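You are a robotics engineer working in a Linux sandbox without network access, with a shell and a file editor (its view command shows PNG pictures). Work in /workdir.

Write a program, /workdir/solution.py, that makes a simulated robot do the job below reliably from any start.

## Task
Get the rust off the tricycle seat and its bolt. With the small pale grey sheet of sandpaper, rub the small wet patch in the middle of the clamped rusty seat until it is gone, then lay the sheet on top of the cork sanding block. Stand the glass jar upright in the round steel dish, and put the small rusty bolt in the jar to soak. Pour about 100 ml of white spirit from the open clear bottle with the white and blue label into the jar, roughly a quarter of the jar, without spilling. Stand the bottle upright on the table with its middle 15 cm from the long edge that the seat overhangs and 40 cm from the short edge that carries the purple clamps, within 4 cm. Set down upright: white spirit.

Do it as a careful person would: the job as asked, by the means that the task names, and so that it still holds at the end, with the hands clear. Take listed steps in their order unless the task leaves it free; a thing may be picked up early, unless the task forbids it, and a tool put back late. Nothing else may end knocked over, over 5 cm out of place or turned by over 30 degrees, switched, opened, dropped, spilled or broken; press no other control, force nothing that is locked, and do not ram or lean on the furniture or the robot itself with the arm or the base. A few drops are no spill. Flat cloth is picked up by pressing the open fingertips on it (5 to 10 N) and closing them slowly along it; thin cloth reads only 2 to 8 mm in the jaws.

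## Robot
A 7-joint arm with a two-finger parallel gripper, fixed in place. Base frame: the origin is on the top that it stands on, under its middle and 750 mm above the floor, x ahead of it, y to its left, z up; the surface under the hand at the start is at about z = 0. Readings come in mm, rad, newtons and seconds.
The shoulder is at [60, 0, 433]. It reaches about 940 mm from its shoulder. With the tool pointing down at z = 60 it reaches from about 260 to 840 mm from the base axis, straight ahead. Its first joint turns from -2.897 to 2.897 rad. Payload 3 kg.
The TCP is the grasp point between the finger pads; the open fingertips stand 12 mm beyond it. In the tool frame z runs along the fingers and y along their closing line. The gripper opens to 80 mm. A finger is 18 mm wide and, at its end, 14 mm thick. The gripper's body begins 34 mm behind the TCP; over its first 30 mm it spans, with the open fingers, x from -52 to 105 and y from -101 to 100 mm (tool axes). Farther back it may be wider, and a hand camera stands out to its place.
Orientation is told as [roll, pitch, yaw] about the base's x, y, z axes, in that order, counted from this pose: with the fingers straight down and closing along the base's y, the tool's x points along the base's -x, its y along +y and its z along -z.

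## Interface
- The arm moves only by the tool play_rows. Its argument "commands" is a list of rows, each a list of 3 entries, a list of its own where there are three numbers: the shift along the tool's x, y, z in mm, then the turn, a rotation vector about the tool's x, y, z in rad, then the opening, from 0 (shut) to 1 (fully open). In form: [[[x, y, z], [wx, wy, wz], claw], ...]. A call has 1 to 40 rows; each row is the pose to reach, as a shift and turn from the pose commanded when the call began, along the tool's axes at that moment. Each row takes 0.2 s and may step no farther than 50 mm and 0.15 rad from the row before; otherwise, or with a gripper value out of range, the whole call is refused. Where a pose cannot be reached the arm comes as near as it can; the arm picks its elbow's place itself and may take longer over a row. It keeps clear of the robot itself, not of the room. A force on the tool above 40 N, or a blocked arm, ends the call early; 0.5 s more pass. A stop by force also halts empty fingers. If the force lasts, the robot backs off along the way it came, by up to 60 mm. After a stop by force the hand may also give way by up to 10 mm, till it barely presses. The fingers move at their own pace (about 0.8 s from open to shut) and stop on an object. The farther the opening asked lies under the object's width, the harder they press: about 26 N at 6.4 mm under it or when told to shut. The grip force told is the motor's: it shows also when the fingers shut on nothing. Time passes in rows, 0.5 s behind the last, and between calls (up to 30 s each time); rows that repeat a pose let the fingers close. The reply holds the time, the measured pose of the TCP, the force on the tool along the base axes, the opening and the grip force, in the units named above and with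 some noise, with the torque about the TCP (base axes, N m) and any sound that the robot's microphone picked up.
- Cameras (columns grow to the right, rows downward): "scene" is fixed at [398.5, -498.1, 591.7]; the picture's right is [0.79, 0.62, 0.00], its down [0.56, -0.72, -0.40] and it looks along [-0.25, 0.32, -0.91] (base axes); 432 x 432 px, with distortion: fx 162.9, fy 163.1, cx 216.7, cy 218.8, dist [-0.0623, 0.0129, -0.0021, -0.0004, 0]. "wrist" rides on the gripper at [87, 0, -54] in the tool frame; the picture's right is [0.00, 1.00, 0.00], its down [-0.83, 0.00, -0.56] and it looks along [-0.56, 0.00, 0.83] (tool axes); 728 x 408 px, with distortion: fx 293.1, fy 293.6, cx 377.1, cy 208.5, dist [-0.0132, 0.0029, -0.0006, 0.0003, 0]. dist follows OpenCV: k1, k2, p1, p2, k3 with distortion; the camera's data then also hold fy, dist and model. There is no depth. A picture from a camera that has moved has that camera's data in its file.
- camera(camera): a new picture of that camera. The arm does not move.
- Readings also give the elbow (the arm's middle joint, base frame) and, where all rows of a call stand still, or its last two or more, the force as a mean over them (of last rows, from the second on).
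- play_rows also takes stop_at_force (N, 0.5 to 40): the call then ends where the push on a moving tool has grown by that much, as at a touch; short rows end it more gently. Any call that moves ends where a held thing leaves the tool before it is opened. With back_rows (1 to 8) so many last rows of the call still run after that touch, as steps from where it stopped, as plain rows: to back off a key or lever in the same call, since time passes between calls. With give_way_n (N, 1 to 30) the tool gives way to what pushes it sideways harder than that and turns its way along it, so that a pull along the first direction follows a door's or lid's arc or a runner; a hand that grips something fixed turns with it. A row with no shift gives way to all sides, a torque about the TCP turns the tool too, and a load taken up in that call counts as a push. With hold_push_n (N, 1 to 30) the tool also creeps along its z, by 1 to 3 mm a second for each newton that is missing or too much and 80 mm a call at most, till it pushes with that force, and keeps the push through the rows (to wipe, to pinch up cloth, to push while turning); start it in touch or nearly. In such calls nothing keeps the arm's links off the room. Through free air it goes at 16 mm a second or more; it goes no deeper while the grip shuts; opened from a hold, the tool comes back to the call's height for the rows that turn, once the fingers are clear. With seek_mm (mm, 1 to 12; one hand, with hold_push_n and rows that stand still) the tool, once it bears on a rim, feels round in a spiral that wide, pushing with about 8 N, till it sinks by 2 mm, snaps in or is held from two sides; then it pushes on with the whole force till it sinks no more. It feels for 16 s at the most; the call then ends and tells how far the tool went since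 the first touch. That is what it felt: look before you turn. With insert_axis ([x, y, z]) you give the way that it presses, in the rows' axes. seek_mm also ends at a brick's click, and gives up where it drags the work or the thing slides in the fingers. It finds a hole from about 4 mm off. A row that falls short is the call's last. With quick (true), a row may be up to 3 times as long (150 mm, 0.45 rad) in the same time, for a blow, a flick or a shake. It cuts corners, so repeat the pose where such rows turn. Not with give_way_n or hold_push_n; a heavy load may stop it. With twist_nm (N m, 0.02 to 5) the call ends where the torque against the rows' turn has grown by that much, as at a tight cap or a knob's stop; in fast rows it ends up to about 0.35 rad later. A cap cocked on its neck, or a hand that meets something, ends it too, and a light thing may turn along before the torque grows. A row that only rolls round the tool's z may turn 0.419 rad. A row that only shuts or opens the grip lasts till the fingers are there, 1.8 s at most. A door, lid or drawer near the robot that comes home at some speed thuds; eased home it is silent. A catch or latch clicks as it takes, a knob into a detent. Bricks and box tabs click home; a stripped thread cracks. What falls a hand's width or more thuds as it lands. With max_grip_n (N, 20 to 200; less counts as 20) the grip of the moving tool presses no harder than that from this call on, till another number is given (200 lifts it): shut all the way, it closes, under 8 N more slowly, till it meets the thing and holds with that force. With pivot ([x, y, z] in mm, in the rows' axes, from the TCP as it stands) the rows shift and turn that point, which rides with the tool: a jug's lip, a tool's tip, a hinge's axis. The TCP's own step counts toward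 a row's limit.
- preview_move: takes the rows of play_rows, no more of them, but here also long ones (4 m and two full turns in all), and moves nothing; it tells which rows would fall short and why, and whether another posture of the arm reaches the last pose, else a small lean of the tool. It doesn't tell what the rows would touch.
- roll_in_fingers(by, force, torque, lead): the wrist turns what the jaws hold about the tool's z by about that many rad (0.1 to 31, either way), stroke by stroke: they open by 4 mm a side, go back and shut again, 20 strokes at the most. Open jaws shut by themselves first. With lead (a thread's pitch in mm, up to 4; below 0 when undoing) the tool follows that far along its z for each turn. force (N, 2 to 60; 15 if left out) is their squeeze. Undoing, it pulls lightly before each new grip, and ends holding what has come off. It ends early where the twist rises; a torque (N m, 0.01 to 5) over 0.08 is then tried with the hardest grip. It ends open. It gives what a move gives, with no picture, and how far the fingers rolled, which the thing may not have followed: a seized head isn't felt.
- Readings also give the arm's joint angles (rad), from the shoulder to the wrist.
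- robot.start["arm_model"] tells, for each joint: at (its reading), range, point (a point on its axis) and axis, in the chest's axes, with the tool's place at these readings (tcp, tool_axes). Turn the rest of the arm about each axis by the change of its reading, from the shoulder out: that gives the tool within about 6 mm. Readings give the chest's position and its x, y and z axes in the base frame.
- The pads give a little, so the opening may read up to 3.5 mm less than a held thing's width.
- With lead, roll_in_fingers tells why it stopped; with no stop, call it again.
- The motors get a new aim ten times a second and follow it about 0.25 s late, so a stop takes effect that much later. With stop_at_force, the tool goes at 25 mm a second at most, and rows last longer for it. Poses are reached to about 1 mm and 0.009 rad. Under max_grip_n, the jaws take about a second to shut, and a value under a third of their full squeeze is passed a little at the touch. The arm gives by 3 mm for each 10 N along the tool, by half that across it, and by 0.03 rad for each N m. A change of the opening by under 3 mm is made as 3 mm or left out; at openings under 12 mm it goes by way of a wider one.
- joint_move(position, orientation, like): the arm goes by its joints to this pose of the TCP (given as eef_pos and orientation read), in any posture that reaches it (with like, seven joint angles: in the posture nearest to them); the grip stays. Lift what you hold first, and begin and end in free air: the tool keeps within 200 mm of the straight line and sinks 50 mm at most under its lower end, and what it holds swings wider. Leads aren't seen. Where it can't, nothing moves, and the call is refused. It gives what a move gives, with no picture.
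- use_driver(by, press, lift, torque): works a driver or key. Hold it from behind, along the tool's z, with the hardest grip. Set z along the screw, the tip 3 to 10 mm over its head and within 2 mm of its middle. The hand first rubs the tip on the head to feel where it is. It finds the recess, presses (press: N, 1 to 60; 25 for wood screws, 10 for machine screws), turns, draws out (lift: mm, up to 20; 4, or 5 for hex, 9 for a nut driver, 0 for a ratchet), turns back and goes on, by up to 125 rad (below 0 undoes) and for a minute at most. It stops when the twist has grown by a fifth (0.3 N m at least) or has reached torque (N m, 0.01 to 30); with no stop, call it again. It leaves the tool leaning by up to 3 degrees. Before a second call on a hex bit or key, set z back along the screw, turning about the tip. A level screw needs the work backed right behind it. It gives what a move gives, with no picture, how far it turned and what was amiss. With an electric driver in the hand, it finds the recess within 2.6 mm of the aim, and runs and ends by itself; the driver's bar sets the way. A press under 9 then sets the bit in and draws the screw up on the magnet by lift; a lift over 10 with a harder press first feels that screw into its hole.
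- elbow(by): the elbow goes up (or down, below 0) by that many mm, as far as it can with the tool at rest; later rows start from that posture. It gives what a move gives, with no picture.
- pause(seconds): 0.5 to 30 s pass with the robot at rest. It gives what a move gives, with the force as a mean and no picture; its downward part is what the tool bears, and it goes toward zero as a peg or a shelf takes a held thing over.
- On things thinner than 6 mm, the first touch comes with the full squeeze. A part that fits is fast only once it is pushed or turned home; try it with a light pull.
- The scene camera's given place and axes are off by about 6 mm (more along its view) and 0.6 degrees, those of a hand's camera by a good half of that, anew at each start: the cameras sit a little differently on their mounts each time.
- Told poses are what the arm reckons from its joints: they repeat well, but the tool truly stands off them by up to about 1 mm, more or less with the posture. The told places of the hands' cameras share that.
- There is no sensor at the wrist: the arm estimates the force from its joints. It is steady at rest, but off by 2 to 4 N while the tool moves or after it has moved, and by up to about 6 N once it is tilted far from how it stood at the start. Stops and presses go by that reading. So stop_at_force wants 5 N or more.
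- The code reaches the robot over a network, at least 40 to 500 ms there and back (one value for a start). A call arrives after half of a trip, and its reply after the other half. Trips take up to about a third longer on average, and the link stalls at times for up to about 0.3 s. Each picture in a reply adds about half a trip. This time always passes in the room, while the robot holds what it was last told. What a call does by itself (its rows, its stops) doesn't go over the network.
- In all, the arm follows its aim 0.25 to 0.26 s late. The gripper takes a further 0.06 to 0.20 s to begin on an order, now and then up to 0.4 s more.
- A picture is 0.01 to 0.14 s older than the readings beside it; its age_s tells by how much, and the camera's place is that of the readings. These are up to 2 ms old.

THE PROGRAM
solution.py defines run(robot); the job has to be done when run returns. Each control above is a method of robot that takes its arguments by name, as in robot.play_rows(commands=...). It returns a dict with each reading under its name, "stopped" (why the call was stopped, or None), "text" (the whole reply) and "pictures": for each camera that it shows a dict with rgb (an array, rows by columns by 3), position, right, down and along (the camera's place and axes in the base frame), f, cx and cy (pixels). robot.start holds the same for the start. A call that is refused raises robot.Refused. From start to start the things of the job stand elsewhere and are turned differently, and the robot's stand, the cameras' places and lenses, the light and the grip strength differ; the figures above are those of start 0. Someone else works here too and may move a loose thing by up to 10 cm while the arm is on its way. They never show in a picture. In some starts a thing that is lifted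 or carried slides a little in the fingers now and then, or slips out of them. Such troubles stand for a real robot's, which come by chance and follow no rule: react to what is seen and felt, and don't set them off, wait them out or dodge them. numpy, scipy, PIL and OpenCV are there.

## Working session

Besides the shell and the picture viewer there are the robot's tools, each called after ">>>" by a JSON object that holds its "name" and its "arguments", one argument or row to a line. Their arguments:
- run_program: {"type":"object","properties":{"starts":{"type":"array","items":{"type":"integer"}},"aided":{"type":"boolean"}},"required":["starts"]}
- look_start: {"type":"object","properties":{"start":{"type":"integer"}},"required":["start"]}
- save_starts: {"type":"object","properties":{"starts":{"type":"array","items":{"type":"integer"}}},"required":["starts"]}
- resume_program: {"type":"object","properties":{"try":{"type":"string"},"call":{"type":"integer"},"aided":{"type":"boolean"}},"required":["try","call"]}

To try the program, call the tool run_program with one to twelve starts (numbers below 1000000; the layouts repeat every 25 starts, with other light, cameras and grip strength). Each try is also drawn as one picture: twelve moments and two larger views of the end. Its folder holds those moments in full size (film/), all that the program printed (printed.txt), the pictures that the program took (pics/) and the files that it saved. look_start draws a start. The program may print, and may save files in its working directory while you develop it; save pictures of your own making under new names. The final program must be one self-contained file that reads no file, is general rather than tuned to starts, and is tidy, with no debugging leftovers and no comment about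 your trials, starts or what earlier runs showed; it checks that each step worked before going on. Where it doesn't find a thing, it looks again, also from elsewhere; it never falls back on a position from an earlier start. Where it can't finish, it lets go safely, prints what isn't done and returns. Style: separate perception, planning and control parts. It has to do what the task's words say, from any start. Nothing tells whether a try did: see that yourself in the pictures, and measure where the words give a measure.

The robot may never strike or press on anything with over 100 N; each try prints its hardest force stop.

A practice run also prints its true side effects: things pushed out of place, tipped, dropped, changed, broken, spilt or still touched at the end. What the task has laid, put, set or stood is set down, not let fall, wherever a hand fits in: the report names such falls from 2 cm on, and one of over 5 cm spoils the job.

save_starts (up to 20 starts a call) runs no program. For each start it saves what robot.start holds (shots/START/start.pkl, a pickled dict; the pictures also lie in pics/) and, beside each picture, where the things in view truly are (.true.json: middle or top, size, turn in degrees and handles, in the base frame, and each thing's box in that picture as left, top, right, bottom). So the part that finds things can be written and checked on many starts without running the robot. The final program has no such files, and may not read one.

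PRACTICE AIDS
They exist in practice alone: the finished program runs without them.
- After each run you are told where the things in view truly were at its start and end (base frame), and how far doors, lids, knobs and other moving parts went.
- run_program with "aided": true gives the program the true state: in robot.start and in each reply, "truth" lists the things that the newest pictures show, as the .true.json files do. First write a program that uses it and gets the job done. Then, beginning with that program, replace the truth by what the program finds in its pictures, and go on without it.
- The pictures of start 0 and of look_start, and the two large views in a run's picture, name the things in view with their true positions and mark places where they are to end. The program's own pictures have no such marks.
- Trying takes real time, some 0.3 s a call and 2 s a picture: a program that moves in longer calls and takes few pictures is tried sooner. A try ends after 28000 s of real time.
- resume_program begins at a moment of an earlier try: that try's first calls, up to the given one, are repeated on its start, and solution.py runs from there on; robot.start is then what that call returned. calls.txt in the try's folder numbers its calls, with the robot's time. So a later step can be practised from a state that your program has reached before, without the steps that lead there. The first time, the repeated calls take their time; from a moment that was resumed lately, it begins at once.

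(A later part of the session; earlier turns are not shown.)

View /workdir/v/a.png

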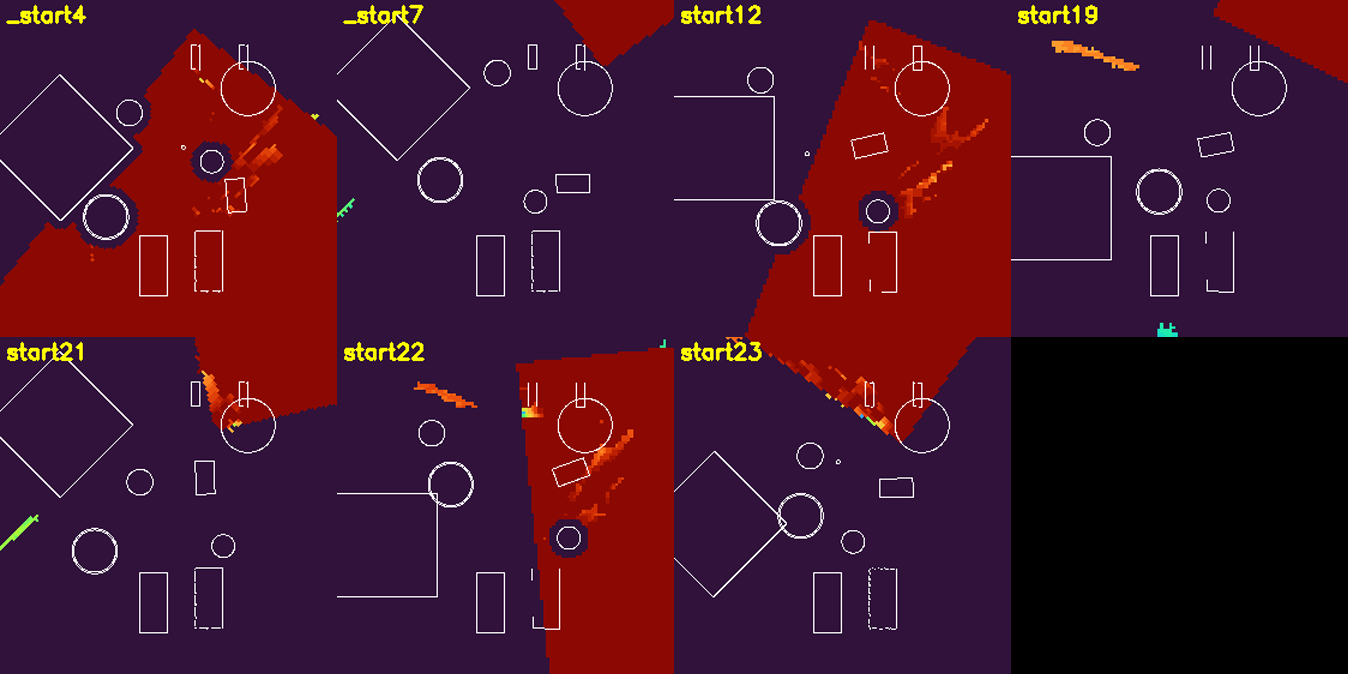

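```bash
cd /workdir && ls && wc -l src/*.py && cat src/a_head.py src/b_things.py src/c_view.py
```

```text
__pycache__
build.py
crop.py
dev.py
dev2.py
dev3.py
geo.py
lg.py
lib.py
liq.py
liqv.py
mont.py
pics
pv.py
ratio.py
runs
shots
solution.py
src
start0
strip.py
t1.py
t2.py
t3.py
t4.py
t5.py
tab.py
tab2.py
v
   71 src/a_head.py
   44 src/b_things.py
  171 src/c_view.py
  162 src/d_find.py
  113 src/e_room.py
   72 src/k_kin.py
  185 src/p_plan.py
  171 src/q_routes.py
   90 src/r_arm.py
 1079 total
import itertools
from dataclasses import dataclass, field
from functools import cached_property

import cv2
import numpy as np
from scipy import ndimage
from scipy.optimize import brentq, least_squares, minimize
from scipy.spatial.transform import Rotation

UP = np.array([0.0, 0.0, 1.0])
TOOL_DOWN = np.diag([-1.0, 1.0, -1.0])
DEG = np.pi / 180


class Trouble(Exception):
    """A step did not work."""


def unit(v):
    v = np.asarray(v, float)
    return v / np.linalg.norm(v, axis=-1, keepdims=True)


def rotvec(matrix):
    return Rotation.from_matrix(matrix).as_rotvec()


def heading(angle):
    return np.stack([np.cos(angle), np.sin(angle), np.zeros_like(angle)], -1)


def bearing(v):
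    v = np.asarray(v, float)
    return np.arctan2(v[..., 1], v[..., 0])


def wrap(angle):
    return (angle + np.pi) % (2 * np.pi) - np.pi


def at_height(point, z):
    return np.array([point[0], point[1], z], float)


def apart(a, b):
    """Horizontal distance."""
    return float(np.hypot(a[0] - b[0], a[1] - b[1]))


def around(count):
    return np.arange(count) * 2 * np.pi / count


def pose(place, yaw, lean=0.0, roll=0.0):
    """A tool pose: the fingers lean from straight down toward yaw, and are rolled about themselves."""
    return np.array([*place, yaw, lean, roll], float)


def axes_of(poses):
    angles = np.asarray(poses, float)[..., 3:]
    flat = angles.reshape(-1, 3) * [1, -1, 1] + [0, np.pi, 0]
    return Rotation.from_euler("ZYZ", flat).as_matrix().reshape(*angles.shape, 3)


def shifted(tool_pose, shift):
    return tool_pose + np.r_[shift, 0, 0, 0]


def raised(tool_pose, height):
    return shifted(tool_pose, UP * height)
TIP = 12.0
FINGER_HALF_WIDTH = 9.0
WIPE_STROKE = 50.0
SHEET_SIZE = (85.0, 38.0)
BLOCK_SIZE = (110.0, 62.0, 30.0)
SEAT_TOP, SEAT_AREA, PATCH_RADIUS, CLAMP_TOP = 16.0, 36000.0, 18.0, 58.0
DISH_RADIUS, DISH_HEIGHT, DISH_FLOOR = 75.0, 42.0, 14.0
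JAR_RADIUS, JAR_NECK, JAR_HEIGHT = 43.0, 38.5, 100.0
JAR_RIM = [(100.0, 35.5), (100.0, 38.0)]
JAR_BANDS = [(19.0, 42.5), (44.0, 42.5), (78.0, 41.5)]
BOLT_HEIGHT = 29.0
LABEL_TOP, RING_HEIGHT, RING_RADIUS = 141.0, 221.0, 17.5
BOTTLE_RADIUS, BOTTLE_NECK, BOTTLE_HEIGHT = 38.0, 14.0, 243.0
BOTTLE_PROFILE = np.array([(0, 38), (150, 38), (160, 36), (180, 28), (200, 17), (210, 14), (243, 14)], float)
PLATE_CORNERS = np.array([(-195.0, -122.0, 70.0), (150.0, 216.0, 100.0)])
MOUNT_PLAY = np.array([3.0, 3.0, 3.0, 0.006, 0.006, 0.006])


def corner_distance(a, b):
    """Distance from the region where both signed distances are negative."""
    return np.hypot(np.maximum(a, 0), np.maximum(b, 0)) + np.minimum(np.maximum(a, b), 0)


@dataclass
class Solid:
    """An upright cylinder, ring or rounded box to keep clear of."""
    place: np.ndarray
    radius: float
    top: float
    half: tuple = (0.0, 0.0)
    yaw: float = 0.0
    wall: float = np.inf

    def distance(self, points):
        x, y = points[..., 0] - self.place[0], points[..., 1] - self.place[1]
        cos, sin = np.cos(self.yaw), np.sin(self.yaw)
        side = corner_distance(np.abs(x * cos + y * sin) - self.half[0],
                               np.abs(y * cos - x * sin) - self.half[1]) - self.radius
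        return corner_distance(np.maximum(side, -side - self.wall), points[..., 2] - self.top)


STAND_PLATE = Solid(np.array([-22.0, 48.0]), 0.0, 100.0, (173.0, 171.0))
STAND_MAST = Solid(np.array([-160.0, 180.0]), 35.0, 2000.0)
ARM_TRUNK = Solid(np.array([60.0, 0.0]), 85.0, 500.0)
class View:
    """A picture of the wrist camera, with the place and axes that the camera had."""

    def __init__(self, picture, hand_place, hand_axes, opening):
        self.rgb = np.asarray(picture["rgb"], np.float32)
        self.focal = np.array([picture["f"], picture.get("fy", picture["f"])])
        self.centre = np.array([picture["cx"], picture["cy"]])
        self.distortion = picture.get("dist", [0.0] * 5)
        self.told_place = np.array(picture["position"], float)
        self.told_axes = Rotation.from_matrix(np.array([picture[k] for k in ("right", "down", "along")]).T).as_matrix()
        self.hand_place, self.hand_axes = hand_place, hand_axes
        self.correct(np.zeros(6))
        self.free = self.beside_fingers(opening)

    def mounted(self, mount):
        """Place and axes of a camera that sits off its told mount by a shift and a turn."""
        return (self.told_place + self.told_axes @ mount[:3],
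                self.told_axes @ Rotation.from_rotvec(mount[3:]).as_matrix())

    def correct(self, mount):
        self.place, self.axes = self.mounted(mount)

    def project(self, points):
        """Pixel columns and rows; far off the picture for points that the camera cannot see."""
        local = (points - self.place) @ self.axes
        x, y = np.moveaxis(local[..., :2] / np.maximum(local[..., 2:], 1e-3), -1, 0).clip(-3, 3)
        k1, k2, p1, p2, _ = self.distortion
        square = x * x + y * y
        gain = 1 + k1 * square + k2 * square ** 2
        bent = np.stack([x * gain + 2 * p1 * x * y + p2 * (square + 2 * x * x),
                         y * gain + 2 * p2 * x * y + p1 * (square + 2 * y * y)], -1)
        return np.where(local[..., 2:] > 1, bent * self.focal + self.centre, -1000.0)

    def beside_fingers(self, opening):
        free = np.ones(self.rgb.shape[:2], np.float32)
        for side in (-1, 1):
            corners = np.array([(x * half, side * (opening / 2 + y), z) for x in (-1, 1)
                                for half, z, thick in ((13, TIP + 3, 19), (18, -30, 40)) for y in (-4, thick)])
            pixels = self.project(self.hand_place + corners @ self.hand_axes.T)
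            cv2.fillConvexPoly(free, cv2.convexHull(pixels.astype(np.int32)), 0.0)
        return free

    def sample(self, image, points):
        """The image's values where the points appear."""
        pixels = self.project(points).astype(np.float32)
        rows = pixels.reshape(-1, pixels.shape[-2], 2)
        values = cv2.remap(image, rows[..., 0], rows[..., 1], cv2.INTER_LINEAR, borderMode=cv2.BORDER_REPLICATE)
        return values.reshape(points.shape[:-1] + image.shape[2:])

    def sees(self, points):
        """Whether the points are in the picture, and hidden neither by the fingers nor by the robot's plate."""
        pixels = self.project(points)
        inside = ((pixels > 1) & (pixels < np.array(self.rgb.shape[1::-1]) - 2)).all(-1)
        return inside & (self.sample(self.free, points) > 0.99) & ~behind_plate(self.place, points)

    def sharpness(self, points):
        """Pixels for each mm across the line of sight."""
        return self.focal[0] / np.maximum((points - self.place) @ self.axes[:, 2], 1)

    @cached_property
    def shade(self):
        """Logarithm of the brightness: contrasts in it do not depend on the light."""
        return np.log(self.rgb.mean(2) + 8)

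    @cached_property
    def tint(self):
        """Red against green and blue against green, as logarithms."""
        logs = np.log(cv2.GaussianBlur(self.rgb, (0, 0), 0.8) + 8)
        return logs[..., [0, 2]] - logs[..., 1:2]


def behind_plate(eye, points):
    low, high = (PLATE_CORNERS - eye)[:, None] / ((points - eye).reshape(-1, 3) + 1e-9)
    enter, leave = np.minimum(low, high).max(1), np.maximum(low, high).min(1)
    return ((enter < leave) & (enter > 0) & (enter < 1)).reshape(points.shape[:-1])


class Grid:
    """Square cells on a level plane round a middle; rows run along x and columns along y."""

    def __init__(self, middle, half, cell):
        count = int(np.ceil(half / cell))
        steps = np.arange(-count, count + 1) * cell
        self.cell, self.shape = cell, (len(steps), len(steps))
        self.corner = np.asarray(middle[:2], float) + steps[0]
        self.xy = np.asarray(middle[:2], float) + np.stack(np.meshgrid(steps, steps, indexing="ij"), -1)

    def at(self, z):
        return np.dstack([self.xy, np.full(self.shape, float(z))])

    def index(self, points):
        """Rows and columns of the cells that hold the points, or of the nearest at the border."""
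        cells = np.rint((points[..., :2] - self.corner) / self.cell).astype(int).clip(0, self.shape[0] - 1)
        return cells[..., 0], cells[..., 1]

    def best(self, score):
        cell = np.unravel_index(np.argmax(score), self.shape)
        return at_height(self.xy[cell], 0), float(score[cell])


def blur(image, sigma):
    return cv2.GaussianBlur(np.asarray(image, np.float32), (0, 0), sigma)


def grain(image, sigma):
    """Fine detail of even contrast, as bytes."""
    detail = blur(image, 0.7) - blur(image, sigma)
    detail /= np.sqrt(blur(detail ** 2, 2 * sigma)) + 0.008
    return np.clip(128 + 50 * detail, 0, 255).astype(np.uint8)


def find_mount(views, grid):
    """How the camera sits off its told mount: so that the marks on the bench agree between the views."""
    ground = grid.at(0)
    plans = [grain(view.sample(view.shade, ground), 4) for view in views]
    clear = [ndimage.binary_erosion(view.sees(ground) & (np.linalg.norm(ground - view.place, axis=2) < 750),
                                    iterations=10) for view in views]
    matches = []
    for i, j in itertools.combinations(range(len(views)), 2):
        marks = cv2.goodFeaturesToTrack(plans[i], 150, 0.05, 12, mask=(clear[i] & clear[j]).astype(np.uint8),
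                                        blockSize=9)
        if marks is None:
            continue
        found, kept, error = cv2.calcOpticalFlowPyrLK(plans[i], plans[j], marks, None, winSize=(21, 21), maxLevel=2)
        kept = (kept[:, 0] > 0) & (error[:, 0] < 22) & (np.abs(found - marks).max((1, 2)) * grid.cell < 20)
        spots = [np.c_[grid.corner + cells[kept, 0, ::-1] * grid.cell, np.zeros(kept.sum())] for cells in (marks, found)]
        matches.append([(views[k], (spot - views[k].place) @ views[k].axes) for k, spot in zip((i, j), spots)])

    def on_bench(view, rays, mount):
        place, axes = view.mounted(mount)
        rays = rays @ axes.T
        return place[:2] - rays[:, :2] * place[2] / rays[:, 2:]

    def misfit(mount):
        gaps = [(on_bench(*first, mount) - on_bench(*second, mount)).ravel() for first, second in matches]
        return np.concatenate(gaps + [mount / MOUNT_PLAY])

    mount = np.zeros(6)
    for tolerance in (3.0, 0.6):
        mount = least_squares(misfit, mount, loss="cauchy", f_scale=tolerance, x_scale=MOUNT_PLAY).x
    return mount


class Relief:
    """The heights of the surfaces that two views from side by side show."""

    SHIFTS = 128

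    def __init__(self, first, second):
        if (second.place - first.place) @ first.axes[:, 0] < 0:
            first, second = second, first
        base = second.place - first.place
        down = unit(np.cross(first.axes[:, 2] + second.axes[:, 2], base))
        self.place, self.axes = first.place, np.array([unit(base), down, np.cross(unit(base), down)]).T
        self.focal, self.centre = first.focal[0], first.centre + [self.SHIFTS, 0]
        pixels = np.indices((first.rgb.shape[0], first.rgb.shape[1] + self.SHIFTS)).T.swapaxes(0, 1)
        rays = np.dstack([(pixels - self.centre) / self.focal, np.ones(pixels.shape[:2])]) @ self.axes.T
        images = [grain(view.sample(view.shade, view.place + 150 * rays), 3) for view in (first, second)]
        matcher = cv2.StereoSGBM_create(0, self.SHIFTS, 7, P1=400, P2=3200, disp12MaxDiff=1, preFilterCap=63,
                                        uniquenessRatio=12, speckleWindowSize=120, speckleRange=1)
        shift = matcher.compute(*images) / 16
        points = first.place + rays * (self.focal * np.linalg.norm(base) / np.maximum(shift, 1))[..., None]
        known = (shift > 2) & (rays[..., 2] < -0.1) & first.sees(points) & second.sees(points)
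        self.image = np.pad(np.where(known, points[..., 2], np.nan), 1, constant_values=np.nan)

    def heights(self, points):
        """The height of what is seen in the direction of each point; NaN where that is not known."""
        local = (points - self.place) @ self.axes
        pixels = local[..., :2] / np.maximum(local[..., 2:], 1e-3) * self.focal + self.centre + 1.5
        columns, rows = np.moveaxis(pixels.clip(0, np.array(self.image.shape[::-1]) - 1).astype(int), -1, 0)
        return self.image[rows, columns]
```

```bash
cd /workdir && cat src/d_find.py src/e_room.py
```

```text
def filtered(image, kernel):
    return cv2.filter2D(np.asarray(image, np.float32), -1, kernel.astype(np.float32), borderType=cv2.BORDER_CONSTANT)


class Overhead:
    """What some views show on level planes, as maps over a grid, and how well shapes fit there."""

    def __init__(self, views, grid, reliefs=()):
        self.views, self.grid, self.reliefs = views, grid, reliefs
        self.maps = {}

    def level(self, z, tolerance=10.0):
        """Near 1 where stereo finds a surface at this height, near -1 where it finds another, else 0."""
        if (z, tolerance) not in self.maps:
            points = self.grid.at(z)
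            gaps = np.array([np.abs(relief.heights(points) - z) for relief in self.reliefs]).reshape(-1, *self.grid.shape)
            agree, differ = (gaps <= tolerance).sum(0), (gaps > tolerance).sum(0)
            self.maps[z, tolerance] = (agree - differ) / (agree + differ + 0.5)
        return self.maps[z, tolerance]

    def doubt(self, z, region):
        """How firmly stereo denies a surface at this height over the region."""
        return np.maximum(-filtered(self.level(z), region / region.sum()), 0)

    def fused(self, z, measure):
        """The views' weighted mean of a measure on the plane z, and where that plane is seen."""
        if (z, measure) not in self.maps:
            points = self.grid.at(z)
            total, weight = 0.0, np.full(self.grid.shape, 1e-9)
            for view in self.views:
                steepness = (view.place[2] - z) / np.linalg.norm(points - view.place, axis=2)
                share = view.sees(points) * (steepness > 0.2) * steepness * view.sharpness(points) ** 2
                if share.any():
                    total, weight = total + share * measure(view, points, self.grid.cell), weight + share
            self.maps[z, measure] = total / weight, weight > 1e-6
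        return self.maps[z, measure]

    def distances(self, radius, half=(0.0, 0.0), yaw=0.0, rim=25.0):
        """A stencil of distances from the outline of a circle or rectangle."""
        stencil = Grid(np.zeros(2), radius + np.hypot(*half) + rim, self.grid.cell)
        return Solid(np.zeros(2), radius, np.inf, half, yaw).distance(stencil.at(0))

    def outline(self, z, distances):
        """For each cell, from 0 to 1: how much of the outline shows as edges, if its middle lies there."""
        edges, seen = self.fused(z, edge_directions)
        band = np.exp(-0.5 * (distances / max(self.grid.cell, 1.0)) ** 2)
        along_x, along_y = np.gradient(distances, self.grid.cell)
        normals = band * (along_x + 1j * along_y) ** 2 / band.sum()
        agreement = filtered(edges.real, normals.real) + filtered(edges.imag, normals.imag)
        return agreement / np.maximum(filtered(seen, band / band.sum()), 0.7)

    def mean(self, z, measure, region):
        values, seen = self.fused(z, measure)
        usual = np.median(values[seen]) if seen.any() else 0.0
        return usual + filtered((values - usual) * seen, region) / np.maximum(filtered(seen, region), 0.3 * region.sum())

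    def contrast(self, z, measure, distances, yaw=0.0):
        """How much a measure inside the outline exceeds that next to it, on the side where it does least."""
        along_x, along_y = np.gradient(distances)
        sides = np.rint((np.arctan2(along_y, along_x) - yaw) / (np.pi / 2)) % 4
        border = (distances > 2) & (distances < 12)
        return (self.mean(z, measure, distances < -1)
                - np.max([self.mean(z, measure, border & (sides == side)) for side in range(4)], 0))

    def circles(self, heights_and_radii):
        return np.mean([self.outline(z, self.distances(r, rim=8)) for z, r in heights_and_radii], 0)

    def best_turned(self, score):
        """Place, yaw and score of the best fit of a shape that may be turned any way."""
        def fits(yaws):
            return max(((*self.grid.best(score(yaw)), yaw) for yaw in yaws), key=lambda fit: fit[1])
        place, best, yaw = fits(fits(around(48)[:24])[2] + np.arange(-4, 5) * DEG)
        return place, yaw, best


def edge_directions(view, points, cell):
    """Edges as complex numbers with twice their normal's angle; strong and faint ones count alike."""
    layers = blur(view.sample(np.dstack([view.shade, 1.5 * view.tint]), points), 0.7)
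    along_x, along_y = np.gradient(layers, axis=(0, 1))
    slopes = (along_x + 1j * along_y) / np.minimum(view.sharpness(points) * cell, 1.5)[..., None]
    return (slopes ** 2).sum(2) / ((np.abs(slopes) ** 2).sum(2) + 0.03 ** 2)


def greyness(view, points, cell):
    """Blue against red: low on wood, rust and cork."""
    return view.sample(view.tint, points) @ [-1.0, 1.0]


def redness(view, points, cell):
    return view.sample(view.tint, points)[..., 0]


def purple(view, points, cell):
    red, blue = np.moveaxis(view.sample(view.tint, points), -1, 0)
    return (red > 0.15) & (blue > 0.06) & (red > blue - 0.1)


def speckle(view, points, cell):
    """Fine detail that runs in no direction."""
    return np.minimum(np.sqrt(view.sample(cv2.cornerMinEigenVal(view.shade, 5), points)), 0.05)


def spot_darkness(view, points, cell):
    shade = view.sample(view.shade, points)
    size = int(16 / cell) | 1
    surround = cv2.morphologyEx(blur(shade, 1 / cell), cv2.MORPH_CLOSE,
                                cv2.getStructuringElement(cv2.MORPH_ELLIPSE, (size, size)))
    return np.minimum(surround - shade, 0.7)


def find_jar(overhead, foot=0.0):
    rim, bands = (overhead.circles([(foot + z, radius) for z, radius in rings]) for rings in (JAR_RIM, JAR_BANDS))
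    place, score = overhead.grid.best(0.6 * rim + 0.4 * bands)
    return Solid(at_height(place, foot), JAR_RADIUS, foot + JAR_HEIGHT), score


def find_dish(overhead):
    rim = overhead.circles([(DISH_HEIGHT, DISH_RADIUS)])
    steel = overhead.contrast(DISH_HEIGHT, greyness, overhead.distances(DISH_RADIUS))
    place, score = overhead.grid.best(rim + 0.3 * np.clip(steel, 0, 0.5))
    return Solid(place, DISH_RADIUS, DISH_HEIGHT, wall=5.0), score


def find_bottle(overhead):
    label = overhead.circles([(LABEL_TOP, BOTTLE_RADIUS + 0.5)])
    ring = overhead.distances(RING_RADIUS - 1.5)
    red = overhead.mean(RING_HEIGHT, redness, np.abs(ring) < 2) - overhead.mean(RING_HEIGHT, redness, ring < -5)
    neck = overhead.circles([(RING_HEIGHT, RING_RADIUS), (BOTTLE_HEIGHT, BOTTLE_NECK - 0.5)])
    place, score = overhead.grid.best(0.5 * label + 0.4 * neck + 0.3 * np.minimum(red, 0.5))
    return Solid(place, BOTTLE_RADIUS, BOTTLE_HEIGHT), score


def find_block(overhead):
    half, top = np.array(BLOCK_SIZE[:2]) / 2, BLOCK_SIZE[2]

    def score(yaw):
        shape = overhead.distances(0, half, yaw)
        return (overhead.outline(top, shape) + 20 * overhead.contrast(top, speckle, shape, yaw)
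                - overhead.doubt(top, shape < 0))
    place, yaw, best = overhead.best_turned(score)
    return Solid(place, 0.0, top, half, yaw), best


def find_sheet(overhead, foot=0.0):
    half = np.array(SHEET_SIZE) / 2

    def score(yaw):
        shape = overhead.distances(0, half, yaw)
        return (overhead.outline(foot, shape) + 2.5 * np.minimum(overhead.contrast(foot, greyness, shape, yaw), 0.15)
                - overhead.doubt(foot, shape < 0))
    place, yaw, best = overhead.best_turned(score)
    return Solid(at_height(place, foot), 0.0, foot + 1, half, yaw), best


def find_bolt(overhead):
    shank, head = (overhead.distances(radius, rim=3) <= 0 for radius in (2.5, 5.0))
    levels = [overhead.mean(z, spot_darkness, region)
              for z, region in ((2.0, head), (11.0, shank), (20.0, shank), (BOLT_HEIGHT - 1, shank))]
    beyond = np.mean([overhead.mean(z, spot_darkness, shank) for z in (-14.0, BOLT_HEIGHT + 10)], 0)
    doubt = overhead.doubt(0.0, overhead.distances(25.0) < 0)
    place, score = overhead.grid.best(0.5 * (np.mean(levels, 0) + np.min(levels, 0)) - 0.7 * beyond - doubt)
    return Solid(place, 6.0, BOLT_HEIGHT), score
@dataclass
class Corner:
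    """The bench's corner by the seat; length and width point along its edges, into the top."""
    place: np.ndarray
    length: np.ndarray
    width: np.ndarray

    def spot(self, from_long_edge, from_short_edge):
        return self.place + self.width * from_long_edge + self.length * from_short_edge

    def inside(self, points):
        """The distance from the nearer of the two edges; negative beyond them."""
        return np.minimum((points - self.place) @ self.length, (points - self.place) @ self.width)


def find_clamps(overhead):
    share = overhead.mean(CLAMP_TOP - 10, purple, overhead.distances(10.0) < 0)
    place, score = overhead.grid.best(share)
    near = (np.linalg.norm(overhead.grid.xy - place[:2], axis=2) < 220) & (share > 0.4 * score)
    if not near.any():
        return place, 0.0
    cells = overhead.grid.xy[near]
    return at_height((cells.min(0) + cells.max(0)) / 2, 0), score


def find_seat(overhead, clamps):
    """The middle of the raised plate next to the clamps; the score is its share of a seat's area."""
    grid = overhead.grid
    raised_cells = blur(overhead.level(SEAT_TOP, 7.0) - overhead.level(0.0, 7.0), 6 / grid.cell) > 0.15
    raised_cells &= np.linalg.norm(grid.xy - clamps[:2], axis=2) < 260
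    body = ndimage.binary_opening(ndimage.binary_fill_holes(raised_cells), overhead.distances(30.0, rim=0) < 0)
    labels, count = ndimage.label(body)
    if not count:
        return clamps, 0.0
    cells = grid.xy[labels == 1 + np.argmax(np.bincount(labels.ravel())[1:])]
    return at_height(cells.mean(0), SEAT_TOP), len(cells) * grid.cell ** 2 / SEAT_AREA


def find_corner(overhead, clamps, seat):
    """Two square edges where the top ends: one under the clamps and one under the seat."""
    points = overhead.grid.at(0).reshape(-1, 3)
    top = np.maximum(overhead.level(0.0), 0).ravel()
    bare = np.linalg.norm(points[:, :2] - seat[:2], axis=1) > 140
    points, top = points[bare], top[bare]
    offsets = np.arange(-120.0, 121.0, 3.0)

    def edge(through, inward, onward, reach):
        across, along = (points - through) @ inward, (points - through) @ onward
        strip = (along > 0) & (along < reach)
        profile = np.histogram(across[strip], offsets, weights=top[strip])[0] * overhead.grid.cell ** 2 / 3 / reach
        step = ndimage.correlate1d(profile, np.r_[-np.ones(8), np.ones(8)] / 8, mode="nearest")
        return step.max(), through @ inward + offsets[step.argmax()]

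    def fit(yaw, hand):
        length, width = heading(yaw), heading(yaw + hand * np.pi / 2)
        (short, start), (long, side) = edge(clamps, length, width, 450), edge(seat, width, length, 600)
        return min(short, long) + 0.5 * (short + long), yaw, hand, Corner(length * start + width * side, length, width)

    toward = bearing(seat - clamps)
    best = max((fit(toward + turn * DEG, hand) for turn in range(-80, 81, 4) for hand in (1, -1)), key=lambda f: f[0])
    best = max((fit(best[1] + turn * DEG / 2, best[2]) for turn in range(-8, 9)), key=lambda f: f[0])
    return best[3], best[0]


def wet_look(view, points, cell):
    """A film of liquid veils the rust in grey, and does not darken it."""
    return greyness(view, points, cell) + 0.3 * view.sample(view.shade, points)


def find_patch(overhead):
    """The middle and the cells of the greyest spot on the seat, and how much it stands out."""
    grid = overhead.grid
    look = overhead.fused(SEAT_TOP + 1, wet_look)[0]
    shape = overhead.distances(PATCH_RADIUS)
    stands_out = (overhead.mean(SEAT_TOP + 1, wet_look, shape < -3)
                  - overhead.mean(SEAT_TOP + 1, wet_look, (shape > 6) & (shape < 18)))
    place, score = grid.best(np.where(np.linalg.norm(grid.xy - grid.xy.mean((0, 1)), axis=2) < 40, stands_out, -1))
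    radii = np.linalg.norm(grid.xy - place[:2], axis=2)
    cells = (blur(look, 1.5 / grid.cell) > np.median(look[radii < 10]) - 0.45 * score) & (radii < 2 * PATCH_RADIUS)
    cells = ndimage.binary_opening(cells, overhead.distances(5.0, rim=0) < 0)
    return at_height(grid.xy[cells].mean(0) if cells.any() else place, SEAT_TOP), cells, score


class Clutter:
    """Whatever else stands on the bench: the room that stereo shows to be taken, or does not show to be free."""

    CELL = 10.0
    CEILING = 300.0
    IGNORED = 35.0

    def __init__(self, reliefs, middle, corner, known):
        self.grid = Grid(middle, 720, self.CELL)
        levels = np.arange(self.IGNORED, self.CEILING, self.CELL)
        points = np.stack([self.grid.at(z) for z in levels], 2)
        hits, passes = np.zeros((2, *points.shape[:3]))
        for relief in reliefs:
            under = levels - relief.heights(points)
            hits += np.abs(under) <= self.CELL
            passes += under > self.CELL
        ground = self.grid.at(0)
        unseen = (hits + passes == 0) & (corner.inside(ground) > 0)[..., None]
        taken = (hits > passes) | ndimage.binary_opening(unseen, np.ones((3, 3, 3)))
        for solid in known:
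            taken[solid.distance(ground) < 30] = False
        groups = ndimage.label(taken)[0]
        taken &= (np.bincount(groups.ravel()) >= 25)[groups]
        self.tops = (taken * levels).max(2)
        columns = self.tops[..., None] >= np.arange(self.IGNORED, self.CEILING + 150, self.CELL)
        self.room = ndimage.distance_transform_edt(~columns, self.CELL) - self.CELL / 2

    def distance(self, points):
        cells = (points - np.r_[self.grid.corner, self.IGNORED]) / self.CELL
        return ndimage.map_coordinates(self.room, np.moveaxis(cells, -1, 0), order=1, mode="nearest")
```

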